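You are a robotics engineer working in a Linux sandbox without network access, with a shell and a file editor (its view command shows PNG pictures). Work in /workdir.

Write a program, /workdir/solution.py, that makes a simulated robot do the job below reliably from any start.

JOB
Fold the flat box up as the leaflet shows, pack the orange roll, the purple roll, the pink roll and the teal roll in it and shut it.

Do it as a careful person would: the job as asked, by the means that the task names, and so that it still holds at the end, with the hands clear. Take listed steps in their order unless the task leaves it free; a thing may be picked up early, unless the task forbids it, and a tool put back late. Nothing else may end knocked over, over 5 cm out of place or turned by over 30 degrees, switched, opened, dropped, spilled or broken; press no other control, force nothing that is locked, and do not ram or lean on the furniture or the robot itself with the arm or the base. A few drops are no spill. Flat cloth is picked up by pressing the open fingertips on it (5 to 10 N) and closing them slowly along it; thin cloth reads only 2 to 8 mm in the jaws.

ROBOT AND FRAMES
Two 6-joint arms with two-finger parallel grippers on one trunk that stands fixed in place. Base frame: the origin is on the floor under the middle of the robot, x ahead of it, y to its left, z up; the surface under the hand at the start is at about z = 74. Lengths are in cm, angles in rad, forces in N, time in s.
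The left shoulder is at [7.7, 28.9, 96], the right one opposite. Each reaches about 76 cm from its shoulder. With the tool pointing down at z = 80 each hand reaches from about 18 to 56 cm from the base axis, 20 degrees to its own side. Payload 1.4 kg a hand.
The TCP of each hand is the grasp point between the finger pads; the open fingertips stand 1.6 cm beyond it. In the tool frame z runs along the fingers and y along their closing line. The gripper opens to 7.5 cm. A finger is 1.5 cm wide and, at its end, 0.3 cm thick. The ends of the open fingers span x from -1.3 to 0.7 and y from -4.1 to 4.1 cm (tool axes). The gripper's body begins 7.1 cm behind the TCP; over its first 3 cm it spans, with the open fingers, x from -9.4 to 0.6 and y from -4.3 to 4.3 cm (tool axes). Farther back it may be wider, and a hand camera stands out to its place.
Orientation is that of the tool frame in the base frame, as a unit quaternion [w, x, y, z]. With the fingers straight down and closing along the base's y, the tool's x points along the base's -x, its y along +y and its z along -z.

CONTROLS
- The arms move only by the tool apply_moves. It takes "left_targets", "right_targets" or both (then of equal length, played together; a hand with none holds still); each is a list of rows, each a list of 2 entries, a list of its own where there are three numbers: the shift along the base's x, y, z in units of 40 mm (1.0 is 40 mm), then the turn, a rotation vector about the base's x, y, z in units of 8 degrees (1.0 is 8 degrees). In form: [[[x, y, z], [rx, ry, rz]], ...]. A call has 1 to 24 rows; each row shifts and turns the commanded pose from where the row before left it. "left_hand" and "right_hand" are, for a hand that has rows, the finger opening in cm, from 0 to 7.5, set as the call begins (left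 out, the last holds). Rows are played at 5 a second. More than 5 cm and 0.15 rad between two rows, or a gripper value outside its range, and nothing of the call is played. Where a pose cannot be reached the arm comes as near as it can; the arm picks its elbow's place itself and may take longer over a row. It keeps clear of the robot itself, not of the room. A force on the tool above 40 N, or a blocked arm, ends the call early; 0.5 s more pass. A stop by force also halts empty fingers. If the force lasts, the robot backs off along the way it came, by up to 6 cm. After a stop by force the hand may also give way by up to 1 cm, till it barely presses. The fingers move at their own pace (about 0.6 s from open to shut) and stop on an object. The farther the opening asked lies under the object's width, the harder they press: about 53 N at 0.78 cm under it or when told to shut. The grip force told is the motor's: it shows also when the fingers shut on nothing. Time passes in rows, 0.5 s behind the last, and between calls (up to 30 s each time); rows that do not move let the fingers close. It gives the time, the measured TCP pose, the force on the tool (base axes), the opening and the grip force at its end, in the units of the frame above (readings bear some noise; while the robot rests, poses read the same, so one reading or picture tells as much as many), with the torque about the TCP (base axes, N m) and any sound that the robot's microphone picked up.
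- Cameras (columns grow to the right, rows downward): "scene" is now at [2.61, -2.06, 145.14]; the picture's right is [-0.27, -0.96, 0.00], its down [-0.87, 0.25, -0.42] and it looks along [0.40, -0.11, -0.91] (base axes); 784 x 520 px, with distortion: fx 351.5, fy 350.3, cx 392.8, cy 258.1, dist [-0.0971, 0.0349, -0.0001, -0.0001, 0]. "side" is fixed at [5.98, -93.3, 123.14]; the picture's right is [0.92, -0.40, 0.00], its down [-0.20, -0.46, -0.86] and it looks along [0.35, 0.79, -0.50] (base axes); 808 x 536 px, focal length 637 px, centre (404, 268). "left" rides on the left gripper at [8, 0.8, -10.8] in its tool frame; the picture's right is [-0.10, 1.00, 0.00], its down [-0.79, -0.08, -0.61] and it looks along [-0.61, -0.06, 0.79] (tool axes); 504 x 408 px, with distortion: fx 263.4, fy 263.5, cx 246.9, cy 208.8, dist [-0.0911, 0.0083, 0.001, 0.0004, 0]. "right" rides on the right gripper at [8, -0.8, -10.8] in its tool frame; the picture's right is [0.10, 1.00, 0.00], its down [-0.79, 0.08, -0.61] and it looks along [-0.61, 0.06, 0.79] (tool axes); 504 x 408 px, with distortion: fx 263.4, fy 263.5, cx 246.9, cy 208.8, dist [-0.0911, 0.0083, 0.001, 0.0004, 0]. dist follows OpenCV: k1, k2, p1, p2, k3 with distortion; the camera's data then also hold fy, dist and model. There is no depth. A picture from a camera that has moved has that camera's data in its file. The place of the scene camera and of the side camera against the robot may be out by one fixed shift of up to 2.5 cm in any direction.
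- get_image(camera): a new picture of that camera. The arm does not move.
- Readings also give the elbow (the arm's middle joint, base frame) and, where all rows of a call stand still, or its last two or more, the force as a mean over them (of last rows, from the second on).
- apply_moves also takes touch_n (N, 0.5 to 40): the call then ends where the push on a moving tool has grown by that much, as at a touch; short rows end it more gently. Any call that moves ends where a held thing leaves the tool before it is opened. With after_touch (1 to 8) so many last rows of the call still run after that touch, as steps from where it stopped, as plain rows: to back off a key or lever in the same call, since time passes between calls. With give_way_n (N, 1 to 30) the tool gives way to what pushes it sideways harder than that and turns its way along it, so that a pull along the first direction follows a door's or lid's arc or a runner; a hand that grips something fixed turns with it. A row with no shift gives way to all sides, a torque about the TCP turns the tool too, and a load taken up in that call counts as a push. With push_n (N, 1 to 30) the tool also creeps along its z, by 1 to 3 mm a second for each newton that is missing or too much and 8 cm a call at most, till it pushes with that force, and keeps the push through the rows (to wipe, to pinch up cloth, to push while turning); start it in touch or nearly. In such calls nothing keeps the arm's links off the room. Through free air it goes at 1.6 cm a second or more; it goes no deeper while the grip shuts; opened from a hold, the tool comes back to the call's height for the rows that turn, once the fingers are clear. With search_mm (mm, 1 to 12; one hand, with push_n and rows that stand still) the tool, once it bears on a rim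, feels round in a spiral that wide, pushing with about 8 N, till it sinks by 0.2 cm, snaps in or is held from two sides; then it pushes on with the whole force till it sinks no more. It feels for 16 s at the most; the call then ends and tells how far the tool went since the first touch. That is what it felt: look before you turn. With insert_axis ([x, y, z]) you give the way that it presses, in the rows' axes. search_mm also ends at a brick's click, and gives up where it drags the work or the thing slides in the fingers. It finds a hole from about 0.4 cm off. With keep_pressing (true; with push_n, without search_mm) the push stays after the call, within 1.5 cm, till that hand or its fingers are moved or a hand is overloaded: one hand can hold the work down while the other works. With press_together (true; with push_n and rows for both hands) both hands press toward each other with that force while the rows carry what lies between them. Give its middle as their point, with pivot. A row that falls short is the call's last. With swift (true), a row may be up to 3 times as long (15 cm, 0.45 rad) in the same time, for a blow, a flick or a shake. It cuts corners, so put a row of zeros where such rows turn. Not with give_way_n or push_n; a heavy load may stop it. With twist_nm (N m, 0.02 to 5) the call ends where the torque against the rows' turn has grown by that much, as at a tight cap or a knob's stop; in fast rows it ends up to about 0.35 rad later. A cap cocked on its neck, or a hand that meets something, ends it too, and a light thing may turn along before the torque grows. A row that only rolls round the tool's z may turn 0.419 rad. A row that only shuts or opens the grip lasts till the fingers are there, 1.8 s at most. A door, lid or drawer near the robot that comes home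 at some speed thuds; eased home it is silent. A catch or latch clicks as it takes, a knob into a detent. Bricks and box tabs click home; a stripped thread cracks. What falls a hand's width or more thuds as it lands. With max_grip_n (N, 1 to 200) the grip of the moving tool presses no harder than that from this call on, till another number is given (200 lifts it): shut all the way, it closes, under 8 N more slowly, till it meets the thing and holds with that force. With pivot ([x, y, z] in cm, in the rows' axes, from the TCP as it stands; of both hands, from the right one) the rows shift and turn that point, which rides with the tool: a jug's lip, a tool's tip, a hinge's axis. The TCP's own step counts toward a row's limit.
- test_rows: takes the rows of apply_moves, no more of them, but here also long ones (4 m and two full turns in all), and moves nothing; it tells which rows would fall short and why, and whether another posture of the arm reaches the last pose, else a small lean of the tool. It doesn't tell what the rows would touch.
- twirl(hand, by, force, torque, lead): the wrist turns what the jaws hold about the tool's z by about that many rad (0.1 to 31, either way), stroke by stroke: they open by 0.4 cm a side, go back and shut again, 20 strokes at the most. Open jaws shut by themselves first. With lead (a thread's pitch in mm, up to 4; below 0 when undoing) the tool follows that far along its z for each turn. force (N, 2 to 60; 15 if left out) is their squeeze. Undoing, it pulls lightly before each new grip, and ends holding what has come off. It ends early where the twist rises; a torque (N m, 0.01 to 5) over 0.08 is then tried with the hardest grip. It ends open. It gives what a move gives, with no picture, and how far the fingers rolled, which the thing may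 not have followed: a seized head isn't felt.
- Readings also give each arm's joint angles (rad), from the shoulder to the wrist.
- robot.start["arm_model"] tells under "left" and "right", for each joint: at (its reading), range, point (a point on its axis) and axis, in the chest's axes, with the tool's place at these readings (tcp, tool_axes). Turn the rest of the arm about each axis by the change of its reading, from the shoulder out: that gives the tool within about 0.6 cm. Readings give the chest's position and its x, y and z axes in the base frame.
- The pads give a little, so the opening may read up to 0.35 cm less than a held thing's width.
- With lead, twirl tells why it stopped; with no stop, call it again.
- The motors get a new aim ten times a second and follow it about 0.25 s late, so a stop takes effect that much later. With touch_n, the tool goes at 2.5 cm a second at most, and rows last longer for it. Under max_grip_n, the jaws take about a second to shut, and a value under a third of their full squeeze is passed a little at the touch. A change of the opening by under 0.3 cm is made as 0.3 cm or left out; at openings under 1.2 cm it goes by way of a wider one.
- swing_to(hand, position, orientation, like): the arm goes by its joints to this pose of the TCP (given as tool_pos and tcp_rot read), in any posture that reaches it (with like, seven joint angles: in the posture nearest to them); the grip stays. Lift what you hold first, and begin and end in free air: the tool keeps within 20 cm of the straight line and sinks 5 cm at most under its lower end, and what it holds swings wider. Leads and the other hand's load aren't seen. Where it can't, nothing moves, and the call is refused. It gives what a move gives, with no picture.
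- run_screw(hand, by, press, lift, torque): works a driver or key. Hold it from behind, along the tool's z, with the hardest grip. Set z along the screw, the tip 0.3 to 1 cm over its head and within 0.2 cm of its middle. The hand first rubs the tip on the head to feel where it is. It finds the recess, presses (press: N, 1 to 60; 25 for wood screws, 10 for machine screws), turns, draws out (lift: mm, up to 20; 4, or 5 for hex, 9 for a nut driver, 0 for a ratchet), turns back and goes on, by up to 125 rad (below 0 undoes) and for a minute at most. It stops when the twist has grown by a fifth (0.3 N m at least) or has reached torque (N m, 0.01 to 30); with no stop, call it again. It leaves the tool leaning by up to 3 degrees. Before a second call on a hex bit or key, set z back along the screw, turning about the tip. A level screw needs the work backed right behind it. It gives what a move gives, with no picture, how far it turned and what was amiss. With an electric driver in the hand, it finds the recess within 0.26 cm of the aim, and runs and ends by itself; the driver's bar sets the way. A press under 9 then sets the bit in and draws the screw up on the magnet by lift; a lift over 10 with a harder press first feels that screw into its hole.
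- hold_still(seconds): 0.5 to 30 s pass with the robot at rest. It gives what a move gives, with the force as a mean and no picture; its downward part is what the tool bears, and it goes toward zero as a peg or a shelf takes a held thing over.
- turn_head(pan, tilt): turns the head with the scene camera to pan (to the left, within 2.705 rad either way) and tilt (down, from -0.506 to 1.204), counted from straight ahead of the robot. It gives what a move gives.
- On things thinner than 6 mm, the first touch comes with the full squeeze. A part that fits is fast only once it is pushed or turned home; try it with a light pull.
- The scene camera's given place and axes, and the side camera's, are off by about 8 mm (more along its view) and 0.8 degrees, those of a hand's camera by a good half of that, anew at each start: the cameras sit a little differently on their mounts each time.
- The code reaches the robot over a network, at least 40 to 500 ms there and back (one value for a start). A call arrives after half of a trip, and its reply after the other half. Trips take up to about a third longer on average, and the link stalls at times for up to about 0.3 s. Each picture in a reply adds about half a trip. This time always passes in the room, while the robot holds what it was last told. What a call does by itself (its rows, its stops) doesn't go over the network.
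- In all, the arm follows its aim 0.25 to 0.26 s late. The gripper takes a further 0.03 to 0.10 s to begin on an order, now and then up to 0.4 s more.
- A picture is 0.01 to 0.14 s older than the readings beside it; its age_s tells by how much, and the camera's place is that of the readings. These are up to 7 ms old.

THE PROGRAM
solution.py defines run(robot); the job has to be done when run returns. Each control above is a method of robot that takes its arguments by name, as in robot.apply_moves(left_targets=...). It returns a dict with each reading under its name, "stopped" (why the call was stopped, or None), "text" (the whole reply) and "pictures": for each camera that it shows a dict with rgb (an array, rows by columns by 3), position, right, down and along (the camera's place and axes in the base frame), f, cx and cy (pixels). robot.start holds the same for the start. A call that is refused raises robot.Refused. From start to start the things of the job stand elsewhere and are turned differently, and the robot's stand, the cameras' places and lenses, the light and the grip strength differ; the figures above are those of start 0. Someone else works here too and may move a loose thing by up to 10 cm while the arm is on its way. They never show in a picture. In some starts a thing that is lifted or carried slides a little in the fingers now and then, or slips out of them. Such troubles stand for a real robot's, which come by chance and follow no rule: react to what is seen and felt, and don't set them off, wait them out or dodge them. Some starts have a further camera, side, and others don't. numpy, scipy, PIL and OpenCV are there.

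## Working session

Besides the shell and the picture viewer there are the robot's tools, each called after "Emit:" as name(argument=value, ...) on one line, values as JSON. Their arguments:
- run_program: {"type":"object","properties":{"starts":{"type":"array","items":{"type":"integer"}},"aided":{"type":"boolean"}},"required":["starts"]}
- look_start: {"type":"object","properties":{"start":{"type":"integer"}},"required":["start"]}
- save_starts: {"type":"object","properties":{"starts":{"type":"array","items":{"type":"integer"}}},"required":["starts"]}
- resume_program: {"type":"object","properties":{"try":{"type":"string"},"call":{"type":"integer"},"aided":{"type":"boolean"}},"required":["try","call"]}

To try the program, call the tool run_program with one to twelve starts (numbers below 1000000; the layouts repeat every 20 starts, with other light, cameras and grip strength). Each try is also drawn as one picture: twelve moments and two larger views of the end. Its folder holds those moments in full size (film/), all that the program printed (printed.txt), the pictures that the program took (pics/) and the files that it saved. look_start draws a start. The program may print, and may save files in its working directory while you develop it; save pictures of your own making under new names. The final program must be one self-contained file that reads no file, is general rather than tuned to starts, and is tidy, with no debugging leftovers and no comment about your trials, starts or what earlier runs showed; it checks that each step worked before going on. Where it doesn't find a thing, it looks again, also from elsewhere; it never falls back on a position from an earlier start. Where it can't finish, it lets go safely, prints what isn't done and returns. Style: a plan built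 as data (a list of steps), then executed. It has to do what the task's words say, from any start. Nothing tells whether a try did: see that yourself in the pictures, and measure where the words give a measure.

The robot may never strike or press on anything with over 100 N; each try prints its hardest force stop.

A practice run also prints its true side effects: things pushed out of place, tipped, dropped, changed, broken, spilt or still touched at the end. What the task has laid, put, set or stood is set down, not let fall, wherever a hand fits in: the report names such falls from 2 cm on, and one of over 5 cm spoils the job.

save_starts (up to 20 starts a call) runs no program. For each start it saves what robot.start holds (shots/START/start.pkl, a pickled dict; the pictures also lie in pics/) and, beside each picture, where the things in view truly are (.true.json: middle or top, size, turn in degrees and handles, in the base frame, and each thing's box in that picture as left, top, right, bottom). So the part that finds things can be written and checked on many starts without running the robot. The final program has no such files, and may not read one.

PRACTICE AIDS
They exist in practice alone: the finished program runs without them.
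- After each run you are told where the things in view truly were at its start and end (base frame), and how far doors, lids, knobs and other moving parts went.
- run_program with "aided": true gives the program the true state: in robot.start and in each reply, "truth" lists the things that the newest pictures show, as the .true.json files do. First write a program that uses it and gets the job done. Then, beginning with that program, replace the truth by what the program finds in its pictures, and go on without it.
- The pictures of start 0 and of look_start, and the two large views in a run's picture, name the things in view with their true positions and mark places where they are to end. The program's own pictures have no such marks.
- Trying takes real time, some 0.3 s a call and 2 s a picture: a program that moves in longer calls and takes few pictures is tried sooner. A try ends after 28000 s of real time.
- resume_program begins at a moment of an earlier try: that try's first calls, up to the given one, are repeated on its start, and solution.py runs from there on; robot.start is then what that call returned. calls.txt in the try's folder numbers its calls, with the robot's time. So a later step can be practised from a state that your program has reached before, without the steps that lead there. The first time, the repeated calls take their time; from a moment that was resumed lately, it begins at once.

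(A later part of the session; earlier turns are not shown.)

Emit:
run_program(starts=[8,11,9,6,14,0,1,3,5,7,15,16], aided=true)

```text
start 8: the program ran to its end; ended at 3518 s after 1551 calls; force stops 3, the hardest at 40 N; side effects: none; picture: runs/110_start8/film.png
truly, at the start (base frame, cm): flat box middle [42.6, -22.8, 74.1], turned -175.0 degrees; orange roll middle [34.6, 7.6, 75.5], turned -133.0 degrees; flat box inside top [42.7, -22.9, 74.3], turned -175.0 degrees; purple roll middle [35.7, -0.9, 75.5], turned -98.0 degrees; pink roll middle [43.1, 8.7, 75.5], turned -63.0 degrees; teal roll middle [44.2, 0.1, 75.5], turned -28.0 degrees; flat box right side middle [32.6, -23.6, 74.1], turned to 0.0 degrees (shut 90.0, open 0.0); flat box right front ear middle [31.7, -12.8, 74.1], turned to 0.0 degrees (shut 90.0, open 0.0); door lever middle [8.9, 52.2, 102.1], turned to -0.0 degrees (shut 0.0, open 40.0); flat box right back ear middle [33.4, -34.1, 74.1], turned to 0.0 degrees (shut 90.0, open 0.0); flat box front wall middle [41.8, -12.2, 74.1], turned to -0.0 degrees (shut 90.0, open 0.0); flat box back wall middle [43.5, -33.3, 74.1], turned to -0.0 degrees (shut 90.0, open 0.0); flat box wall top middle [41.6, -9.9, 74.1], turned to 0.0 degrees (shut 90.0, open 0.0); flat box inner wall middle [41.4, -7.6, 74.1], turned to 0.0 degrees (shut 90.0, open 0.0); flat box left side middle [52.7, -21.9, 74.1], turned to 0.0 degrees (shut 90.0, open 0.0); flat box right lid wing middle [35.2, -44.4, 74.1], turned to 0.0 degrees (shut 90.0, open 0.0)
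truly, at the end (base frame, cm): flat box middle [37.7, -19.1, 74.2], turned 156.0 degrees; orange roll middle [35.0, 8.3, 75.5], turned -134.0 degrees; flat box inside top [37.6, -19.3, 74.3], turned 156.0 degrees; purple roll middle [35.8, -0.3, 75.5], turned -99.0 degrees; pink roll middle [43.5, 9.2, 75.5], turned -64.0 degrees; teal roll middle [44.4, 0.6, 75.5], turned -29.0 degrees; flat box lid flap middle [25.3, -46.9, 74.2], turned to 0.1 degrees (shut 90.0, open 0.0); door lever middle [8.9, 52.2, 102.1], turned to -0.0 degrees (shut 0.0, open 40.0); flat box lid middle [29.2, -38.1, 74.1], turned to 0.0 degrees (shut 90.0, open 0.0); flat box left lid wing middle [37.5, -42.0, 74.2], turned to 0.2 degrees (shut 90.0, open 0.0); flat box right lid wing middle [20.7, -34.5, 74.2], turned to 0.1 degrees (shut 90.0, open 0.0); flat box back wall middle [33.3, -28.8, 74.2], turned to -0.0 degrees (shut 90.0, open 0.0); flat box left back ear middle [39.9, -29.3, 76.4], turned to 89.3 degrees (shut 90.0, open 0.0); flat box right back ear middle [28.6, -24.2, 76.4], turned to 89.1 degrees (shut 90.0, open 0.0); label roll tray middle [39.7, 4.4, 74.6], turned -84.0 degrees
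truly, parts that move: flat box right side turns from 90 (shut) to 0 (open) degrees: 0 at the start, 0 to 146.7 on the way, 82 at the end; flat box right front ear turns from 90 (shut) to 0 (open) degrees: 0 at the start, -23.4 to 137 on the way, 81 at the end; door lever turns from 0 (shut) to 40 (open) degrees: -0 at the start, -0 to -0 on the way, -0 at the end; flat box right back ear turns from 90 (shut) to 0 (open) degrees: 0 at the start, -23.7 to 163.5 on the way, 89.1 at the end; flat box front wall turns from 90 (shut) to 0 (open) degrees: -0 at the start, -3.4 to 94.7 on the way, 52.9 at the end; flat box back wall turns from 90 (shut) to 0 (open) degrees: -0 at the start, -1.4 to 14.2 on the way, -0 at the end; flat box wall top turns from 90 (shut) to 0 (open) degrees: 0 at the start, -2.7 to 13.9 on the way, 3 at the end; flat box inner wall turns from 90 (shut) to 0 (open) degrees: 0 at the start, -0.1 to 137.6 on the way, 73.2 at the end
Trying to fold the near side up: the fingers missed the near side
Trying to roll the inner wall in and lock its tabs: the fingers missed the inner wall
Trying to roll the inner wall in and lock its tabs: the inner wall does not go down
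Trying to roll the inner wall in and lock its tabs: the fingers missed the inner wall
Trying to roll the inner wall in and lock its tabs: the tabs do not go into their slots
Trying to roll the inner wall in and lock its tabs: the tabs do not go into their slots
Trying to roll the inner wall in and lock its tabs: the inner wall does not go down
Trying to roll the inner wall in and lock its tabs: the inner wall does not go down
Not done from step 11 roll the inner wall in and lock its tabs

start 11: the program ran to its end; ended at 2051 s after 1224 calls; force stops 0; side effects: none; picture: runs/110_start11/film.png
truly, at the start (base frame, cm): flat box middle [40.1, -27.1, 74.1], turned -180.0 degrees; orange roll middle [41.1, 8.8, 75.5], turned -144.0 degrees; flat box inside top [40.1, -27.3, 74.3], turned -180.0 degrees; purple roll middle [40.4, 0.2, 75.5], turned -109.0 degrees; pink roll middle [49.6, 8.2, 75.5], turned -74.0 degrees; teal roll middle [49.0, -0.4, 75.5], turned -39.0 degrees; flat box right side middle [29.9, -27.1, 74.1], turned to 0.0 degrees (shut 90.0, open 0.0); flat box right front ear middle [30.0, -16.4, 74.1], turned to 0.0 degrees (shut 90.0, open 0.0); flat box front wall middle [40.1, -16.5, 74.1], turned to -0.0 degrees (shut 90.0, open 0.0); flat box wall top middle [40.1, -14.2, 74.1], turned to 0.0 degrees (shut 90.0, open 0.0); flat box inner wall middle [40.1, -11.9, 74.1], turned to 0.0 degrees (shut 90.0, open 0.0); label roll tray middle [45.0, 4.2, 74.6], turned -94.0 degrees; flat box right back ear middle [30.0, -37.6, 74.1], turned to 0.0 degrees (shut 90.0, open 0.0); flat box back wall middle [40.1, -37.7, 74.1], turned to -0.0 degrees (shut 90.0, open 0.0); flat box left side middle [50.2, -27.1, 74.1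], turned to 0.0 degrees (shut 90.0, open 0.0); flat box left front ear middle [50.1, -16.3, 74.1], turned to 0.0 degrees (shut 90.0, open 0.0)
truly, at the end (base frame, cm): flat box middle [38.2, -23.3, 74.2], turned 175.0 degrees; orange roll middle [41.1, 8.8, 75.5], turned -144.0 degrees; flat box inside top [38.2, -23.5, 74.3], turned 175.0 degrees; purple roll middle [40.4, 0.2, 75.5], turned -109.0 degrees; pink roll middle [49.6, 8.2, 75.5], turned -74.0 degrees; teal roll middle [49.0, -0.4, 75.5], turned -39.0 degrees; door lever middle [13.9, 52.2, 102.1], turned to -0.0 degrees (shut 0.0, open 40.0); flat box lid flap middle [35.4, -53.6, 74.1], turned to 0.0 degrees (shut 90.0, open 0.0); flat box right lid wing middle [27.2, -43.4, 74.2], turned to 0.0 degrees (shut 90.0, open 0.0); flat box lid middle [36.3, -44.0, 74.2], turned to -0.0 degrees (shut 90.0, open 0.0); flat box right back ear middle [27.2, -32.9, 74.4], turned to 0.0 degrees (shut 90.0, open 0.0); flat box left lid wing middle [45.4, -45.1, 74.2], turned to 0.1 degrees (shut 90.0, open 0.0); flat box back wall middle [37.3, -33.9, 74.2], turned to 0.0 degrees (shut 90.0, open 0.0); flat box left back ear middle [45.6, -34.6, 76.1], turned to 0.5 degrees (shut 90.0, open 0.0); flat box right side middle [28.2, -22.4, 74.4], turned to 7.4 degrees (shut 90.0, open 0.0)
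truly, parts that move: flat box right side turns from 90 (shut) to 0 (open) degrees: 0 at the start, 0 to 26.1 on the way, 7.4 at the end; flat box right front ear turns from 90 (shut) to 0 (open) degrees: 0 at the start, 0 to 0.2 on the way, 0.1 at the end; flat box front wall turns from 90 (shut) to 0 (open) degrees: -0 at the start, -0 to 0.3 on the way, 0.3 at the end; flat box wall top turns from 90 (shut) to 0 (open) degrees: 0 at the start, 0 to 0 on the way, -0 at the end; flat box inner wall turns from 90 (shut) to 0 (open) degrees: 0 at the start, 0 to 0 on the way, 0 at the end; flat box right back ear turns from 90 (shut) to 0 (open) degrees: 0 at the start, 0 to 0.1 on the way, 0 at the end; flat box back wall turns from 90 (shut) to 0 (open) degrees: -0 at the start, -0.2 to 2.2 on the way, 0 at the end; flat box left side turns from 90 (shut) to 0 (open) degrees: 0 at the start, 0 to 141.8 on the way, 81.9 at the end
Trying to fold the near side up: the fingers missed the near side
Trying to fold the near side up: the fingers missed the near side
Trying to fold the near side up: the fingers missed the near side
Trying to fold the near side up: the fingers missed the near side
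Trying to fold the near side up: the fingers missed the near side
Trying to fold the near side up: the fingers missed the near side
Trying to fold the near side up: the fingers missed the near side
Not done from step 5 fold the near side up

start 9: the program ran to its end; ended at 2899 s after 1409 calls; force stops 0; side effects: none; picture: runs/110_start9/film.png
truly, at the start (base frame, cm): flat box middle [43.9, -13.4, 74.1], turned -170.0 degrees; orange roll middle [41.6, 24.7, 75.5], turned -147.0 degrees; flat box inside top [43.9, -13.5, 74.3], turned -170.0 degrees; purple roll middle [40.5, 16.2, 75.5], turned -112.0 degrees; pink roll middle [50.1, 23.7, 75.5], turned -77.0 degrees; teal roll middle [49.1, 15.1, 75.5], turned -42.0 degrees; flat box right front ear middle [32.1, -4.5, 74.1], turned to 0.0 degrees (shut 90.0, open 0.0); flat box right side middle [33.9, -15.1, 74.1], turned to 0.0 degrees (shut 90.0, open 0.0); flat box front wall middle [42.1, -2.9, 74.1], turned to -0.0 degrees (shut 90.0, open 0.0); flat box wall top middle [41.7, -0.6, 74.1], turned to 0.0 degrees (shut 90.0, open 0.0); flat box inner wall middle [41.3, 1.6, 74.1], turned to 0.0 degrees (shut 90.0, open 0.0); label roll tray middle [45.3, 19.9, 74.6], turned -97.0 degrees; flat box right back ear middle [35.7, -25.5, 74.1], turned to 0.0 degrees (shut 90.0, open 0.0); flat box left front ear middle [52.0, -1.1, 74.1], turned to 0.0 degrees (shut 90.0, open 0.0); flat box back wall middle [45.7, -23.8, 74.1], turned to -0.0 degrees (shut 90.0, open 0.0); flat box left side middle [53.9, -11.7, 74.1], turned to 0.0 degrees (shut 90.0, open 0.0)
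truly, at the end (base frame, cm): flat box middle [38.0, -9.1, 74.1], turned 180.0 degrees; orange roll middle [34.9, -12.7, 75.4], turned -87.0 degrees; flat box inside top [38.0, -9.3, 74.3], turned 180.0 degrees; purple roll middle [41.6, -12.7, 75.4], turned -52.0 degrees; pink roll middle [34.2, -6.4, 75.4], turned -93.0 degrees; teal roll middle [41.0, -5.7, 75.4], turned -12.0 degrees; label roll tray middle [45.3, 19.9, 74.6], turned -97.0 degrees; door lever middle [13.9, 67.2, 102.1], turned to -0.0 degrees (shut 0.0, open 40.0); flat box lid flap middle [38.0, -1.7, 79.5], turned to 84.6 degrees (shut 90.0, open 0.0); flat box wall top middle [38.0, -0.8, 78.0], turned to 91.5 degrees (shut 90.0, open 0.0)
truly, parts that move: flat box right front ear turns from 90 (shut) to 0 (open) degrees: 0 at the start, -27.4 to 160.7 on the way, 89.5 at the end; flat box right side turns from 90 (shut) to 0 (open) degrees: 0 at the start, 0 to 148.1 on the way, 89 at the end; flat box front wall turns from 90 (shut) to 0 (open) degrees: -0 at the start, -0.9 to 90.8 on the way, 89.1 at the end; flat box wall top turns from 90 (shut) to 0 (open) degrees: 0 at the start, -0.2 to 111.3 on the way, 91.5 at the end; flat box inner wall turns from 90 (shut) to 0 (open) degrees: 0 at the start, -2 to 110.7 on the way, 87.4 at the end; flat box right back ear turns from 90 (shut) to 0 (open) degrees: 0 at the start, -27.8 to 165.8 on the way, 89.1 at the end; flat box left front ear turns from 90 (shut) to 0 (open) degrees: 0 at the start, -16.4 to 153.5 on the way, 89.5 at the end; flat box back wall turns from 90 (shut) to 0 (open) degrees: -0 at the start, -0.9 to 90.7 on the way, 85.6 at the end
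Trying to fold the near side up: the fingers missed the near side
Trying to fold the front wall up: left hand out of reach, approached as far as the arm can: row 1 (row 1: the arm can't take that pose from this posture; short by 0.0 cm and 0.052 rad)
all done

start 6: the program ran to its end; ended at 2911 s after 1213 calls; force stops 3, the hardest at 42 N; side effects: none; picture: runs/110_start6/film.png
truly, at the start (base frame, cm): flat box middle [32.9, -22.8, 74.1], turned -164.0 degrees; orange roll middle [31.2, 13.1, 75.5], turned -143.0 degrees; flat box inside top [33.0, -23.0, 74.3], turned -164.0 degrees; purple roll middle [30.8, 4.5, 75.5], turned -108.0 degrees; pink roll middle [39.8, 12.7, 75.5], turned -73.0 degrees; teal roll middle [39.4, 4.1, 75.5], turned -38.0 degrees; label roll tray middle [35.3, 8.6, 74.6], turned -93.0 degrees; flat box front wall middle [29.9, -12.6, 74.1], turned to -0.0 degrees (shut 90.0, open 0.0); flat box wall top middle [29.3, -10.4, 74.1], turned to 0.0 degrees (shut 90.0, open 0.0); flat box inner wall middle [28.7, -8.3, 74.1], turned to 0.0 degrees (shut 90.0, open 0.0); flat box right front ear middle [20.2, -15.4, 74.1], turned to 0.0 degrees (shut 90.0, open 0.0); flat box left front ear middle [39.6, -9.7, 74.1], turned to 0.0 degrees (shut 90.0, open 0.0); flat box right side middle [23.2, -25.7, 74.1], turned to 0.0 degrees (shut 90.0, open 0.0); flat box left side middle [42.6, -20.0, 74.1], turned to 0.0 degrees (shut 90.0, open 0.0); flat box back wall middle [35.9, -33.0, 74.1], turned to -0.0 degrees (shut 90.0, open 0.0); flat box right back ear middle [26.2, -35.8, 74.1], turned to 0.0 degrees (shut 90.0, open 0.0)
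truly, at the end (base frame, cm): flat box middle [40.1, -8.9, 74.1], turned 178.0 degrees; orange roll middle [36.7, -11.8, 75.4], turned 153.0 degrees; flat box inside top [40.1, -9.1, 74.3], turned 178.0 degrees; purple roll middle [43.0, -12.3, 75.4], turned -64.0 degrees; pink roll middle [37.2, -5.8, 75.4], turned -84.0 degrees; teal roll middle [43.3, -6.5, 75.4], turned 51.0 degrees; flat box lid flap middle [39.6, -23.3, 94.1], turned to 49.8 degrees (shut 90.0, open 0.0); label roll tray middle [35.7, 9.1, 74.6], turned -92.0 degrees; flat box right lid wing middle [32.0, -20.6, 85.6], turned to 89.6 degrees (shut 90.0, open 0.0); flat box lid middle [39.7, -22.2, 85.0], turned to 27.5 degrees (shut 90.0, open 0.0); flat box wall top middle [40.4, -0.6, 78.1], turned to 90.2 degrees (shut 90.0, open 0.0); flat box right front ear middle [34.6, -0.4, 76.1], turned to 89.5 degrees (shut 90.0, open 0.0); flat box front wall middle [40.4, -0.2, 76.1], turned to 89.2 degrees (shut 90.0, open 0.0)
truly, parts that move: flat box front wall turns from 90 (shut) to 0 (open) degrees: -0 at the start, -2 to 90.9 on the way, 89.2 at the end; flat box wall top turns from 90 (shut) to 0 (open) degrees: 0 at the start, -0.1 to 108.1 on the way, 90.2 at the end; flat box inner wall turns from 90 (shut) to 0 (open) degrees: 0 at the start, -0.2 to 109.6 on the way, 88.7 at the end; flat box right front ear turns from 90 (shut) to 0 (open) degrees: 0 at the start, -25.9 to 158.8 on the way, 89.5 at the end; flat box left front ear turns from 90 (shut) to 0 (open) degrees: 0 at the start, -29.3 to 149.3 on the way, 89.5 at the end; flat box right side turns from 90 (shut) to 0 (open) degrees: 0 at the start, 0 to 147.8 on the way, 88.9 at the end; flat box left side turns from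 90 (shut) to 0 (open) degrees: 0 at the start, 0 to 148.9 on the way, 88.9 at the end; flat box back wall turns from 90 (shut) to 0 (open) degrees: -0 at the start, -1.5 to 90.7 on the way, 48.2 at the end
Trying to pack the orange roll: the orange roll is not where it was
Trying to shut the lid: the left arm cannot reach there
Trying to shut the lid: the arms cannot reach the box as they need to
Trying to shut the lid: the arms cannot reach the box as they need to
Trying to shut the lid: the arms cannot reach the box as they need to
Trying to shut the lid: the arms cannot reach the box as they need to
Trying to shut the lid: the arms cannot reach the box as they need to
Trying to shut the lid: the arms cannot reach the box as they need to
Not done from step 20 shut the lid

start 14: the program ran to its end; ended at 1274 s after 531 calls; force stops 0; side effects: none; picture: runs/110_start14/film.png
truly, at the start (base frame, cm): flat box middle [35.2, -19.3, 74.1], turned 147.0 degrees; orange roll middle [31.4, 14.2, 75.5], turned -146.0 degrees; flat box inside top [35.1, -19.4, 74.3], turned 147.0 degrees; purple roll middle [30.5, 5.6, 75.5], turned -111.0 degrees; pink roll middle [40.0, 13.2, 75.5], turned -76.0 degrees; teal roll middle [39.0, 4.7, 75.5], turned -41.0 degrees; label roll tray middle [35.2, 9.4, 74.6], turned -96.0 degrees; flat box right front ear middle [32.5, -4.8, 74.1], turned to 0.0 degrees (shut 90.0, open 0.0); flat box right side middle [26.7, -13.8, 74.1], turned to 0.0 degrees (shut 90.0, open 0.0); flat box front wall middle [40.9, -10.3, 74.1], turned to -0.0 degrees (shut 90.0, open 0.0); flat box inner wall middle [43.4, -6.5, 74.1], turned to 0.0 degrees (shut 90.0, open 0.0); flat box right back ear middle [21.0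, -22.7, 74.1], turned to 0.0 degrees (shut 90.0, open 0.0); flat box wall top middle [42.2, -8.4, 74.1], turned to 0.0 degrees (shut 90.0, open 0.0); flat box back wall middle [29.5, -28.2, 74.1], turned to -0.0 degrees (shut 90.0, open 0.0); flat box left side middle [43.7, -24.7, 74.1], turned to 0.0 degrees (shut 90.0, open 0.0); flat box left front ear middle [49.5, -15.7, 74.1], turned to 0.0 degrees (shut 90.0, open 0.0)
truly, at the end (base frame, cm): flat box middle [36.1, -18.4, 74.2], turned 164.0 degrees; orange roll middle [31.4, 14.2, 75.5], turned -146.0 degrees; flat box inside top [36.1, -18.6, 74.3], turned 164.0 degrees; purple roll middle [30.5, 5.6, 75.5], turned -111.0 degrees; pink roll middle [40.0, 13.2, 75.5], turned -76.0 degrees; teal roll middle [39.0, 4.7, 75.5], turned -41.0 degrees; flat box lid flap middle [27.8, -47.6, 74.2], turned to 0.2 degrees (shut 90.0, open 0.0); flat box lid middle [30.4, -38.4, 74.1], turned to 0.0 degrees (shut 90.0, open 0.0); flat box right lid wing middle [21.5, -36.1, 74.2], turned to 0.1 degrees (shut 90.0, open 0.0); flat box left lid wing middle [39.2, -41.1, 74.2], turned to 0.1 degrees (shut 90.0, open 0.0); door lever middle [3.9, 57.2, 102.1], turned to -0.0 degrees (shut 0.0, open 40.0); flat box right back ear middle [24.9, -26.2, 76.1], turned to -10.6 degrees (shut 90.0, open 0.0); flat box back wall middle [33.2, -28.6, 74.1], turned to -0.0 degrees (shut 90.0, open 0.0); label roll tray middle [35.2, 9.4, 74.6], turned -96.0 degrees; flat box left back ear middle [39.7, -28.2, 76.2], turned to 88.2 degrees (shut 90.0, open 0.0)
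truly, parts that move: flat box right front ear turns from 90 (shut) to 0 (open) degrees: 0 at the start, -29.8 to 164 on the way, 91.3 at the end; flat box right side turns from 90 (shut) to 0 (open) degrees: 0 at the start, 0 to 149.2 on the way, 87.5 at the end; flat box front wall turns from 90 (shut) to 0 (open) degrees: -0 at the start, -2 to 0.9 on the way, -0 at the end; flat box inner wall turns from 90 (shut) to 0 (open) degrees: 0 at the start, 0 to 1.3 on the way, 0 at the end; flat box right back ear turns from 90 (shut) to 0 (open) degrees: 0 at the start, -30.2 to 1.1 on the way, -10.6 at the end; flat box wall top turns from 90 (shut) to 0 (open) degrees: 0 at the start, -0.1 to 0.4 on the way, 0 at the end; flat box back wall turns from 90 (shut) to 0 (open) degrees: -0 at the start, -0.9 to 0.9 on the way, -0 at the end; flat box left side turns from 90 (shut) to 0 (open) degrees: 0 at the start, 0 to 147.9 on the way, 85.8 at the end
Trying to fold the near back ear in: right hand out of reach, approached as far as the arm can: row 4 (row 4: the arm would meet the robot's body; short by 0.4 cm and 0.0 rad)
Trying to fold the near back ear in: right hand out of reach, approached as far as the arm can: row 4 (row 4: the arm would meet the robot's body; short by 0.4 cm and 0.0 rad)
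Trying to fold the near back ear in: right hand out of reach, approached as far as the arm can: row 1 (row 1: the arm would meet the robot's body; short by 0.8 cm and 0.035 rad)
Trying to fold the near back ear in: right hand out of reach, approached as far as the arm can: row 4 (row 4: the arm would meet the robot's body; short by 0.4 cm and 0.0 rad)
Trying to fold the near back ear in: right hand out of reach, approached as far as the arm can: row 4 (row 4: the arm would meet the robot's body; short by 0.4 cm and 0.0 rad)
Trying to fold the near back ear in: right hand out of reach, approached as far as the arm can: row 4 (row 4: the arm would meet the robot's body; short by 0.4 cm and 0.0 rad)
Trying to fold the near back ear in: right hand out of reach, approached as far as the arm can: row 1 (row 1: the arm would meet the robot's body; short by 0.7 cm and 0.017 rad)
Not done from step 9 fold the near back ear in

start 0: the program ran to its end; ended at 2813 s after 1177 calls; force stops 0; side effects: none; picture: runs/110_start0/film.png
truly, at the start (base frame, cm): flat box middle [30.7, -24.7, 74.1], turned -175.0 degrees; orange roll middle [35.7, 11.8, 75.5], turned -140.0 degrees; flat box inside top [30.7, -24.9, 74.3], turned -175.0 degrees; purple roll middle [35.7, 3.2, 75.5], turned -105.0 degrees; pink roll middle [44.3, 11.8, 75.5], turned -70.0 degrees; teal roll middle [44.3, 3.2, 75.5], turned -35.0 degrees; label roll tray middle [40.0, 7.5, 74.6], turned -90.0 degrees; flat box front wall middle [29.7, -14.1, 74.1], turned to -0.0 degrees (shut 90.0, open 0.0); flat box wall top middle [29.5, -11.9, 74.1], turned to 0.0 degrees (shut 90.0, open 0.0); flat box inner wall middle [29.3, -9.6, 74.1], turned to 0.0 degrees (shut 90.0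, open 0.0); flat box right front ear middle [19.7, -14.9, 74.1], turned to 0.0 degrees (shut 90.0, open 0.0); flat box right side middle [20.6, -25.6, 74.1], turned to 0.0 degrees (shut 90.0, open 0.0); flat box left front ear middle [39.8, -13.1, 74.1], turned to 0.0 degrees (shut 90.0, open 0.0); flat box left side middle [40.8, -23.8, 74.1], turned to 0.0 degrees (shut 90.0, open 0.0); flat box back wall middle [31.7, -35.3, 74.1], turned to -0.0 degrees (shut 90.0, open 0.0); flat box right back ear middle [21.6, -36.1, 74.1], turned to 0.0 degrees (shut 90.0, open 0.0)
truly, at the end (base frame, cm): flat box middle [37.5, -13.1, 74.1], turned 174.0 degrees; orange roll middle [33.9, -16.1, 75.4], turned -112.0 degrees; flat box inside top [37.5, -13.3, 74.3], turned 174.0 degrees; purple roll middle [40.2, -16.9, 75.4], turned -45.0 degrees; pink roll middle [34.6, -9.3, 75.4], turned -87.0 degrees; teal roll middle [40.5, -9.5, 75.4], turned -22.0 degrees; door lever middle [8.9, 57.2, 102.1], turned to -0.0 degrees (shut 0.0, open 40.0); label roll tray middle [39.3, 8.7, 74.6], turned -92.0 degrees; flat box right back ear middle [30.7, -20.8, 76.1], turned to 89.2 degrees (shut 90.0, open 0.0); flat box back wall middle [36.6, -21.8, 76.1], turned to 86.9 degrees (shut 90.0, open 0.0)
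truly, parts that move: flat box front wall turns from 90 (shut) to 0 (open) degrees: -0 at the start, -1.6 to 90.8 on the way, 89.3 at the end; flat box wall top turns from 90 (shut) to 0 (open) degrees: 0 at the start, -0.1 to 100.7 on the way, 90.6 at the end; flat box inner wall turns from 90 (shut) to 0 (open) degrees: 0 at the start, -1.3 to 110.1 on the way, 88.9 at the end; flat box right front ear turns from 90 (shut) to 0 (open) degrees: 0 at the start, -29.7 to 161.7 on the way, 89.5 at the end; flat box right side turns from 90 (shut) to 0 (open) degrees: 0 at the start, 0 to 149.1 on the way, 89.5 at the end; flat box left front ear turns from 90 (shut) to 0 (open) degrees: 0 at the start, -23.5 to 153.6 on the way, 89.5 at the end; flat box left side turns from 90 (shut) to 0 (open) degrees: 0 at the start, 0 to 146.8 on the way, 89.5 at the end; flat box back wall turns from 90 (shut) to 0 (open) degrees: -0 at the start, -1 to 90.7 on the way, 86.9 at the end
Trying to fold the near back ear in: right hand out of reach, approached as far as the arm can: row 2 (row 2: the arm would meet the robot's body; short by 0.5 cm and 0.0 rad)
Trying to shut the lid: the fingers found nothing to stand on
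all done

start 1: the program ran to its end; ended at 3819 s after 1718 calls; force stops 0; side effects: none; picture: runs/110_start1/film.png
truly, at the start (base frame, cm): flat box middle [42.7, -26.0, 74.1], turned 174.0 degrees; orange roll middle [40.7, 11.8, 75.5], turned -140.0 degrees; flat box inside top [42.6, -26.1, 74.3], turned 174.0 degrees; purple roll middle [40.7, 3.2, 75.5], turned -105.0 degrees; pink roll middle [49.3, 11.8, 75.5], turned -70.0 degrees; teal roll middle [49.3, 3.2, 75.5], turned -35.0 degrees; door lever middle [13.9, 57.2, 102.1], turned to -0.0 degrees (shut 0.0, open 40.0); flat box right side middle [32.6, -24.9, 74.1], turned to 0.0 degrees (shut 90.0, open 0.0); flat box back wall middle [41.5, -36.5, 74.1], turned to -0.0 degrees (shut 90.0, open 0.0); flat box right back ear middle [31.5, -35.3, 74.1], turned to 0.0 degrees (shut 90.0, open 0.0); flat box front wall middle [43.8, -15.4, 74.1], turned to -0.0 degrees (shut 90.0, open 0.0); flat box right front ear middle [33.8, -14.2, 74.1], turned to 0.0 degrees (shut 90.0, open 0.0); flat box left side middle [52.7, -27.1, 74.1], turned to 0.0 degrees (shut 90.0, open 0.0); flat box wall top middle [44.1, -13.1, 74.1], turned to 0.0 degrees (shut 90.0, open 0.0); flat box left back ear middle [51.5, -37.6, 74.1], turned to 0.0 degrees (shut 90.0, open 0.0); flat box inner wall middle [44.3, -10.9, 74.1], turned to 0.0 degrees (shut 90.0, open 0.0)
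truly, at the end (base frame, cm): flat box middle [36.6, -13.0, 74.1], turned -176.0 degrees; orange roll middle [34.3, -18.9, 75.4], turned -64.0 degrees; flat box inside top [36.6, -13.1, 74.3], turned -176.0 degrees; purple roll middle [40.6, -18.3, 75.4], turned -76.0 degrees; pink roll middle [33.3, -13.6, 75.4], turned -83.0 degrees; teal roll middle [39.8, -13.0, 75.4], turned 14.0 degrees; door lever middle [13.9, 57.2, 102.1], turned to -0.0 degrees (shut 0.0, open 40.0); flat box right lid wing middle [29.3, -20.0, 84.5], turned to 87.7 degrees (shut 90.0, open 0.0); flat box lid flap middle [37.0, -18.1, 93.9], turned to -35.9 degrees (shut 90.0, open 0.0); flat box lid middle [37.2, -20.8, 84.8], turned to 58.8 degrees (shut 90.0, open 0.0); label roll tray middle [45.0, 9.4, 74.6], turned -90.0 degrees; flat box right back ear middle [31.3, -21.8, 76.1], turned to 87.9 degrees (shut 90.0, open 0.0); flat box back wall middle [37.3, -22.8, 75.7], turned to 53.3 degrees (shut 90.0, open 0.0); flat box left lid wing middle [44.8, -18.8, 84.5], turned to 87.2 degrees (shut 90.0, open 0.0)
truly, parts that move: door lever turns from 0 (shut) to 40 (open) degrees: -0 at the start, -0 to -0 on the way, -0 at the end; flat box right side turns from 90 (shut) to 0 (open) degrees: 0 at the start, 0 to 144.1 on the way, 89.2 at the end; flat box back wall turns from 90 (shut) to 0 (open) degrees: -0 at the start, -0.7 to 90.7 on the way, 53.3 at the end; flat box right back ear turns from 90 (shut) to 0 (open) degrees: 0 at the start, -17.5 to 161.3 on the way, 87.9 at the end; flat box front wall turns from 90 (shut) to 0 (open) degrees: -0 at the start, -3.3 to 91.1 on the way, 89.2 at the end; flat box right front ear turns from 90 (shut) to 0 (open) degrees: 0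 at the start, -17 to 160.9 on the way, 89.5 at the end; flat box left side turns from 90 (shut) to 0 (open) degrees: 0 at the start, 0 to 145.6 on the way, 89.2 at the end; flat box wall top turns from 90 (shut) to 0 (open) degrees: 0 at the start, -0.1 to 98 on the way, 89.4 at the end
Trying to fold the far side up: the fingers missed the far side
Trying to fold the front wall up: left hand out of reach, approached as far as the arm can: row 1 (row 1: the arm can't take that pose from this posture; short by 0.0 cm and 0.052 rad)
Trying to shut the lid: the flap does not go in
Trying to shut the lid: no view of the lid
Trying to shut the lid: no view of the lid
Trying to shut the lid: no view of the lid
Trying to shut the lid: no view of the lid
Trying to shut the lid: no view of the lid
Trying to shut the lid: no view of the lid
Not done from step 20 shut the lid

start 3: the program ran to its end; ended at 2309 s after 963 calls; force stops 0; side effects: none; picture: runs/110_start3/film.png
truly, at the start (base frame, cm): flat box middle [50.1, -17.1, 74.1], turned 174.0 degrees; orange roll middle [40.7, 26.8, 75.5], turned -140.0 degrees; flat box inside top [50.1, -17.3, 74.3], turned 174.0 degrees; purple roll middle [40.7, 18.2, 75.5], turned -105.0 degrees; pink roll middle [49.3, 26.8, 75.5], turned -70.0 degrees; teal roll middle [49.3, 18.2, 75.5], turned -35.0 degrees; label roll tray middle [45.0, 22.5, 74.6], turned -90.0 degrees; flat box right front ear middle [41.2, -5.4, 74.1], turned to 0.0 degrees (shut 90.0, open 0.0); flat box right side middle [40.1, -16.1, 74.1], turned to 0.0 degrees (shut 90.0, open 0.0); flat box right back ear middle [39.0, -26.6, 74.1], turned to 0.0 degrees (shut 90.0, open 0.0); flat box front wall middle [51.2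, -6.6, 74.1], turned to -0.0 degrees (shut 90.0, open 0.0); flat box wall top middle [51.5, -4.3, 74.1], turned to 0.0 degrees (shut 90.0, open 0.0); flat box inner wall middle [51.7, -2.1, 74.1], turned to 0.0 degrees (shut 90.0, open 0.0); flat box back wall middle [49.0, -27.7, 74.1], turned to -0.0 degrees (shut 90.0, open 0.0); flat box right lid wing middle [38.8, -37.1, 74.1], turned to 0.0 degrees (shut 90.0, open 0.0); flat box left front ear middle [61.3, -7.5, 74.1], turned to 0.0 degrees (shut 90.0, open 0.0)
truly, at the end (base frame, cm): flat box middle [36.7, -13.4, 74.2], turned 167.0 degrees; orange roll middle [40.7, 26.8, 75.5], turned -140.0 degrees; flat box inside top [36.7, -13.6, 74.3], turned 167.0 degrees; purple roll middle [40.7, 18.2, 75.5], turned -105.0 degrees; pink roll middle [49.3, 26.8, 75.5], turned -70.0 degrees; teal roll middle [49.3, 18.2, 75.5], turned -35.0 degrees; flat box lid flap middle [29.8, -43.0, 74.2], turned to 0.0 degrees (shut 90.0, open 0.0); label roll tray middle [45.0, 22.5, 74.6], turned -90.0 degrees; flat box right lid wing middle [23.0, -31.8, 74.2], turned to 0.3 degrees (shut 90.0, open 0.0); flat box lid middle [32.0, -33.6, 74.1], turned to -0.0 degrees (shut 90.0, open 0.0); flat box left lid wing middle [40.9, -35.9, 74.2], turned to 0.1 degrees (shut 90.0, open 0.0); door lever middle [13.9, 72.2, 102.1], turned to -0.0 degrees (shut 0.0, open 40.0); flat box back wall middle [34.3, -23.8, 74.2], turned to 0.0 degrees (shut 90.0, open 0.0); flat box right back ear middle [28.9, -20.1, 76.2], turned to 91.1 degrees (shut 90.0, open 0.0); flat box inner wall middle [39.8, -0.3, 77.1], turned to 8.2 degrees (shut 90.0, open 0.0); flat box left back ear middle [40.7, -22.9, 76.2], turned to 88.8 degrees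 (shut 90.0, open 0.0)
truly, parts that move: flat box right front ear turns from 90 (shut) to 0 (open) degrees: 0 at the start, -24.2 to 162.1 on the way, 82.6 at the end; flat box right side turns from 90 (shut) to 0 (open) degrees: 0 at the start, 0 to 147.1 on the way, 85.6 at the end; flat box right back ear turns from 90 (shut) to 0 (open) degrees: 0 at the start, -24.5 to 164.3 on the way, 91.1 at the end; flat box front wall turns from 90 (shut) to 0 (open) degrees: -0 at the start, -2.2 to 41.5 on the way, 8.2 at the end; flat box wall top turns from 90 (shut) to 0 (open) degrees: 0 at the start, 0 to 108.6 on the way, 53.7 at the end; flat box inner wall turns from 90 (shut) to 0 (open) degrees: 0 at the start, -1.3 to 23.4 on the way, 8.2 at the end; flat box back wall turns from 90 (shut) to 0 (open) degrees: -0 at the start, -1.3 to 5.6 on the way, 0 at the end; flat box right lid wing turns from 90 (shut) to 0 (open) degrees: 0 at the start, 0 to 0.4 on the way, 0.3 at the end
Trying to roll the inner wall in and lock its tabs: the fingers missed the inner wall
Trying to roll the inner wall in and lock its tabs: the fingers missed the inner wall
Trying to roll the inner wall in and lock its tabs: the fingers missed the inner wall
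Trying to roll the inner wall in and lock its tabs: the fingers missed the inner wall
Trying to roll the inner wall in and lock its tabs: the fingers missed the inner wall
Trying to roll the inner wall in and lock its tabs: the fingers missed the inner wall
Trying to roll the inner wall in and lock its tabs: the fingers missed the inner wall
Not done from step 11 roll the inner wall in and lock its tabs

start 5: the program ran to its end; ended at 2383 s after 1013 calls; force stops 0; side effects: none; picture: runs/110_start5/film.png
truly, at the start (base frame, cm): flat box middle [32.9, -13.7, 74.1], turned 164.0 degrees; orange roll middle [29.9, 21.4, 75.5], turned -136.0 degrees; flat box inside top [32.9, -13.9, 74.3], turned 164.0 degrees; purple roll middle [30.5, 12.8, 75.5], turned -101.0 degrees; pink roll middle [38.5, 22.0, 75.5], turned -66.0 degrees; teal roll middle [39.1, 13.4, 75.5], turned -31.0 degrees; label roll tray middle [34.5, 17.4, 74.6], turned -86.0 degrees; flat box front wall middle [36.0, -3.5, 74.1], turned to -0.0 degrees (shut 90.0, open 0.0); flat box wall top middle [36.6, -1.3, 74.1], turned to 0.0 degrees (shut 90.0, open 0.0); flat box right front ear middle [26.3, -0.5, 74.1], turned to 0.0 degrees (shut 90.0, open 0.0); flat box right side middle [23.2, -10.8, 74.1], turned to 0.0 degrees (shut 90.0, open 0.0); flat box inner wall middle [37.2, 0.9, 74.1], turned to 0.0 degrees (shut 90.0, open 0.0); flat box left front ear middle [45.7, -6.2, 74.1], turned to 0.0 degrees (shut 90.0, open 0.0); flat box left side middle [42.6, -16.6, 74.1], turned to 0.0 degrees (shut 90.0, open 0.0); flat box back wall middle [29.9, -23.9, 74.1], turned to -0.0 degrees (shut 90.0, open 0.0); flat box right back ear middle [20.3, -21.0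, 74.1], turned to 0.0 degrees (shut 90.0, open 0.0)
truly, at the end (base frame, cm): flat box middle [38.7, -13.2, 74.1], turned 174.0 degrees; orange roll middle [35.3, -16.3, 75.4], turned -77.0 degrees; flat box inside top [38.7, -13.3, 74.3], turned 174.0 degrees; purple roll middle [41.7, -16.7, 75.4], turned 154.0 degrees; pink roll middle [35.8, -9.9, 75.4], turned -80.0 degrees; teal roll middle [42.3, -10.3, 75.4], turned -50.0 degrees; label roll tray middle [35.4, 17.6, 74.6], turned -86.0 degrees; flat box right back ear middle [32.0, -20.9, 76.1], turned to 89.4 degrees (shut 90.0, open 0.0); flat box back wall middle [37.8, -21.9, 76.1], turned to 86.9 degrees (shut 90.0, open 0.0)
truly, parts that move: flat box front wall turns from 90 (shut) to 0 (open) degrees: -0 at the start, -2.6 to 90.7 on the way, 89.2 at the end; flat box wall top turns from 90 (shut) to 0 (open) degrees: 0 at the start, -0.1 to 111.9 on the way, 91.9 at the end; flat box right front ear turns from 90 (shut) to 0 (open) degrees: 0 at the start, -32.9 to 163 on the way, 89.5 at the end; flat box right side turns from 90 (shut) to 0 (open) degrees: 0 at the start, 0 to 150 on the way, 89.5 at the end; flat box inner wall turns from 90 (shut) to 0 (open) degrees: 0 at the start, -2 to 108.6 on the way, 87.4 at the end; flat box left front ear turns from 90 (shut) to 0 (open) degrees: 0 at the start, -27 to 150.3 on the way, 89.5 at the end; flat box left side turns from 90 (shut) to 0 (open) degrees: 0 at the start, 0 to 148 on the way, 89.5 at the end; flat box back wall turns from 90 (shut) to 0 (open) degrees: -0 at the start, -0.9 to 90.7 on the way, 86.9 at the end
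Trying to pack the teal roll: the teal roll is not where it was
Trying to shut the lid: left hand out of reach, approached as far as the arm can: row 4 (row 4: the arm would meet the other arm; short by 0.8 cm and 0.0 rad)
all done

start 7: the program ran to its end; ended at 1036 s after 447 calls; force stops 1, the hardest at 40 N; side effects: none; picture: runs/110_start7/film.png
truly, at the start (base frame, cm): flat box middle [26.1, -20.5, 74.1], turned -171.0 degrees; orange roll middle [26.5, 20.3, 75.5], turned -146.0 degrees; flat box inside top [26.1, -20.6, 74.3], turned -171.0 degrees; purple roll middle [25.6, 11.8, 75.5], turned -111.0 degrees; pink roll middle [35.0, 19.4, 75.5], turned -76.0 degrees; teal roll middle [34.1, 10.8, 75.5], turned -41.0 degrees; label roll tray middle [30.3, 15.6, 74.6], turned -96.0 degrees; flat box wall top middle [24.1, -7.7, 74.1], turned to 0.0 degrees (shut 90.0, open 0.0); flat box inner wall middle [23.7, -5.5, 74.1], turned to 0.0 degrees (shut 90.0, open 0.0); flat box front wall middle [24.4, -10.0, 74.1], turned to -0.0 degrees (shut 90.0, open 0.0); flat box left front ear middle [34.4, -8.3, 74.1], turned to 0.0 degrees (shut 90.0, open 0.0); flat box right front ear middle [14.4, -11.4, 74.1], turned to 0.0 degrees (shut 90.0, open 0.0); flat box left side middle [36.1, -18.9, 74.1], turned to 0.0 degrees (shut 90.0, open 0.0); flat box right side middle [16.1, -22.1, 74.1], turned to 0.0 degrees (shut 90.0, open 0.0); flat box back wall middle [27.8, -31.0, 74.1], turned to -0.0 degrees (shut 90.0, open 0.0); flat box left back ear middle [37.7, -29.3, 74.1], turned to 0.0 degrees (shut 90.0, open 0.0)
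truly, at the end (base frame, cm): flat box middle [19.7, -20.2, 74.2], turned -169.0 degrees; orange roll middle [26.5, 20.3, 75.5], turned -146.0 degrees; flat box inside top [19.7, -20.4, 74.3], turned -169.0 degrees; purple roll middle [25.6, 11.8, 75.5], turned -111.0 degrees; pink roll middle [35.0, 19.4, 75.5], turned -76.0 degrees; teal roll middle [34.1, 10.8, 75.5], turned -41.0 degrees; flat box lid flap middle [25.7, -50.0, 74.2], turned to 0.0 degrees (shut 90.0, open 0.0); flat box right lid wing middle [14.9, -42.6, 74.2], turned to 0.0 degrees (shut 90.0, open 0.0); flat box lid middle [23.8, -40.5, 74.1], turned to 0.0 degrees (shut 90.0, open 0.0); flat box left lid wing middle [32.9, -38.9, 74.2], turned to 0.0 degrees (shut 90.0, open 0.0); label roll tray middle [30.3, 15.6, 74.6], turned -96.0 degrees; flat box back wall middle [21.8, -30.6, 74.2], turned to -0.0 degrees (shut 90.0, open 0.0); flat box right back ear middle [11.9, -32.5, 74.2], turned to 0.1 degrees (shut 90.0, open 0.0); flat box left back ear middle [30.1, -28.8, 76.1], turned to -2.0 degrees (shut 90.0, open 0.0); door lever middle [-1.1, 62.2, 102.1], turned to -0.0 degrees (shut 0.0, open 40.0); flat box right side middle [9.8, -22.2, 74.2], turned to 1.2 degrees (shut 90.0, open 0.0)
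truly, parts that move: flat box wall top turns from 90 (shut) to 0 (open) degrees: 0 at the start, -0.1 to 0.3 on the way, 0.2 at the end; flat box inner wall turns from 90 (shut) to 0 (open) degrees: 0 at the start, 0 to 0.1 on the way, 0.1 at the end; flat box front wall turns from 90 (shut) to 0 (open) degrees: -0 at the start, -0 to 1.5 on the way, 0.1 at the end; flat box left front ear turns from 90 (shut) to 0 (open) degrees: 0 at the start, -15.4 to 0.2 on the way, -1.6 at the end; flat box right front ear turns from 90 (shut) to 0 (open) degrees: 0 at the start, 0 to 2.2 on the way, 1.1 at the end; flat box left side turns from 90 (shut) to 0 (open) degrees: 0 at the start, 0 to 144 on the way, 81.7 at the end; flat box right side turns from 90 (shut) to 0 (open) degrees: 0 at the start, 0 to 1.3 on the way, 1.2 at the end; flat box back wall turns from 90 (shut) to 0 (open) degrees: -0 at the start, -1.3 to 0.1 on the way, -0 at the end
Trying to fold the far side up: the fingers missed the far side
Trying to fold the near side up: no way to slide the box
Trying to fold the near side up: the box is not seen where it should be
Trying to fold the near side up: the box is not seen where it should be
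Trying to fold the near side up: the box is not seen where it should be
Trying to fold the near side up: the box is not seen where it should be
Trying to fold the near side up: the box is not seen where it should be
Trying to fold the near side up: the box is not seen where it should be
Not done from step 5 fold the near side up

start 15: the program ran to its end; ended at 2204 s after 1098 calls; force stops 3, the hardest at 40 N; side effects: none; picture: runs/110_start15/film.png
truly, at the start (base frame, cm): flat box middle [34.8, -27.0, 74.1], turned 144.0 degrees; orange roll middle [31.0, 12.5, 75.5], turned -141.0 degrees; flat box inside top [34.6, -27.2, 74.3], turned 144.0 degrees; purple roll middle [30.9, 3.9, 75.5], turned -106.0 degrees; pink roll middle [39.6, 12.4, 75.5], turned -71.0 degrees; teal roll middle [39.5, 3.8, 75.5], turned -36.0 degrees; label roll tray middle [35.3, 8.2, 74.6], turned -91.0 degrees; flat box right side middle [26.6, -21.0, 74.1], turned to 0.0 degrees (shut 90.0, open 0.0); flat box front wall middle [41.0, -18.4, 74.1], turned to -0.0 degrees (shut 90.0, open 0.0); flat box right front ear middle [33.0, -12.4, 74.1], turned to 0.0 degrees (shut 90.0, open 0.0); flat box wall top middle [42.4, -16.6, 74.1], turned to 0.0 degrees (shut 90.0, open 0.0); flat box back wall middle [28.5, -35.6, 74.1], turned to -0.0 degrees (shut 90.0, open 0.0); flat box right back ear middle [20.4, -29.6, 74.1], turned to 0.0 degrees (shut 90.0, open 0.0); flat box inner wall middle [43.7, -14.8, 74.1], turned to 0.0 degrees (shut 90.0, open 0.0); flat box left side middle [42.9, -33.0, 74.1], turned to 0.0 degrees (shut 90.0, open 0.0); flat box left front ear middle [49.2, -24.3, 74.1], turned to 0.0 degrees (shut 90.0, open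 0.0)
truly, at the end (base frame, cm): flat box middle [39.4, -18.1, 74.2], turned 161.0 degrees; orange roll middle [30.9, 12.8, 75.5], turned -141.0 degrees; flat box inside top [39.4, -18.2, 74.3], turned 161.0 degrees; purple roll middle [30.3, 4.6, 75.5], turned -106.0 degrees; pink roll middle [39.5, 12.7, 75.5], turned -71.0 degrees; teal roll middle [39.4, 4.1, 75.5], turned -36.0 degrees; flat box lid flap middle [29.8, -46.9, 74.2], turned to 0.0 degrees (shut 90.0, open 0.0); flat box right lid wing middle [24.1, -35.1, 74.2], turned to 0.0 degrees (shut 90.0, open 0.0); flat box lid middle [32.9, -37.7, 74.1], turned to 0.0 degrees (shut 90.0, open 0.0); flat box left lid wing middle [41.5, -40.9, 74.2], turned to 0.1 degrees (shut 90.0, open 0.0); flat box right back ear middle [30.7, -24.0, 76.5], turned to 88.3 degrees (shut 90.0, open 0.0); flat box back wall middle [36.1, -28.2, 74.1], turned to -0.0 degrees (shut 90.0, open 0.0); flat box left back ear middle [42.7, -28.3, 76.5], turned to 80.2 degrees (shut 90.0, open 0.0); label roll tray middle [35.2, 8.4, 74.6], turned -91.0 degrees
truly, parts that move: flat box right side turns from 90 (shut) to 0 (open) degrees: 0 at the start, 0 to 144.7 on the way, 77.8 at the end; flat box front wall turns from 90 (shut) to 0 (open) degrees: -0 at the start, -2.7 to 93.5 on the way, 14.2 at the end; flat box right front ear turns from 90 (shut) to 0 (open) degrees: 0 at the start, -18.1 to 161.3 on the way, 87.4 at the end; flat box wall top turns from 90 (shut) to 0 (open) degrees: 0 at the start, -0.8 to 94 on the way, 49 at the end; flat box back wall turns from 90 (shut) to 0 (open) degrees: -0 at the start, -1.5 to 4.1 on the way, -0 at the end; flat box right back ear turns from 90 (shut) to 0 (open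) degrees: 0 at the start, -18.4 to 163.9 on the way, 88.3 at the end; flat box inner wall turns from 90 (shut) to 0 (open) degrees: 0 at the start, -1.2 to 77.6 on the way, 38.6 at the end; flat box left side turns from 90 (shut) to 0 (open) degrees: 0 at the start, 0 to 147.1 on the way, 79 at the end
Trying to fold the near front ear in: the box is not seen where it should be
Trying to roll the inner wall in and lock its tabs: the inner wall does not go down
Trying to roll the inner wall in and lock its tabs: the fingers missed the inner wall
Trying to roll the inner wall in and lock its tabs: the fingers missed the inner wall
Trying to roll the inner wall in and lock its tabs: the fingers missed the inner wall
Trying to roll the inner wall in and lock its tabs: the fingers missed the inner wall
Trying to roll the inner wall in and lock its tabs: the fingers missed the inner wall
Trying to roll the inner wall in and lock its tabs: the box is not seen where it should be
Not done from step 11 roll the inner wall in and lock its tabs

start 16: the program ran to its end; ended at 2258 s after 1139 calls; force stops 0; side effects: none; picture: runs/110_start16/film.png
truly, at the start (base frame, cm): flat box middle [33.8, -32.7, 74.1], turned -175.0 degrees; orange roll middle [35.7, 11.8, 75.5], turned -140.0 degrees; flat box inside top [33.9, -32.8, 74.3], turned -175.0 degrees; purple roll middle [35.7, 3.2, 75.5], turned -105.0 degrees; pink roll middle [44.3, 11.8, 75.5], turned -70.0 degrees; teal roll middle [44.3, 3.2, 75.5], turned -35.0 degrees; flat box front wall middle [32.8, -22.1, 74.1], turned to -0.0 degrees (shut 90.0, open 0.0); flat box left front ear middle [42.9, -21.0, 74.1], turned to 0.0 degrees (shut 90.0, open 0.0); flat box wall top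 middle [32.6, -19.8, 74.1], turned to 0.0 degrees (shut 90.0, open 0.0); flat box inner wall middle [32.4, -17.6, 74.1], turned to 0.0 degrees (shut 90.0, open 0.0); flat box left side middle [43.9, -31.7, 74.1], turned to 0.0 degrees (shut 90.0, open 0.0); door lever middle [8.9, 57.2, 102.1], turned to -0.0 degrees (shut 0.0, open 40.0); flat box right front ear middle [22.8, -22.9, 74.1], turned to 0.0 degrees (shut 90.0, open 0.0); flat box right side middle [23.8, -33.6, 74.1], turned to 0.0 degrees (shut 90.0, open 0.0); flat box back wall middle [34.8, -43.3, 74.1], turned to -0.0 degrees (shut 90.0, open 0.0); flat box left back ear middle [44.9, -42.2, 74.1], turned to 0.0 degrees (shut 90.0, open 0.0)
truly, at the end (base frame, cm): flat box middle [41.6, -11.5, 74.1], turned 180.0 degrees; orange roll middle [38.3, -15.0, 75.4], turned -97.0 degrees; flat box inside top [41.6, -11.6, 74.3], turned 180.0 degrees; purple roll middle [44.8, -14.9, 75.4], turned -91.0 degrees; pink roll middle [38.2, -8.1, 75.4], turned -85.0 degrees; teal roll middle [44.3, -8.6, 75.4], turned 56.0 degrees; door lever middle [8.9, 57.2, 102.1], turned to -0.0 degrees (shut 0.0, open 40.0); label roll tray middle [39.9, 7.4, 74.6], turned -90.0 degrees; flat box wall top middle [41.6, -3.1, 78.1], turned to 90.5 degrees (shut 90.0, open 0.0)
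truly, parts that move: flat box front wall turns from 90 (shut) to 0 (open) degrees: -0 at the start, -1.7 to 90.7 on the way, 89.2 at the end; flat box left front ear turns from 90 (shut) to 0 (open) degrees: 0 at the start, -25.2 to 152.2 on the way, 89.5 at the end; flat box wall top turns from 90 (shut) to 0 (open) degrees: 0 at the start, -0.1 to 104.9 on the way, 90.5 at the end; flat box inner wall turns from 90 (shut) to 0 (open) degrees: 0 at the start, -0.8 to 109.7 on the way, 88.6 at the end; flat box left side turns from 90 (shut) to 0 (open) degrees: 0 at the start, 0 to 147.5 on the way, 89.5 at the end; door lever turns from 0 (shut) to 40 (open) degrees: -0 at the start, -0 to -0 on the way, -0 at the end; flat box right front ear turns from 90 (shut) to 0 (open) degrees: 0 at the start, -26.2 to 162.2 on the way, 89.5 at the end; flat box right side turns from 90 (shut) to 0 (open) degrees: 0 at the start, 0 to 147.9 on the way, 89.5 at the end
Trying to pack the teal roll: the teal roll slipped
all done
```

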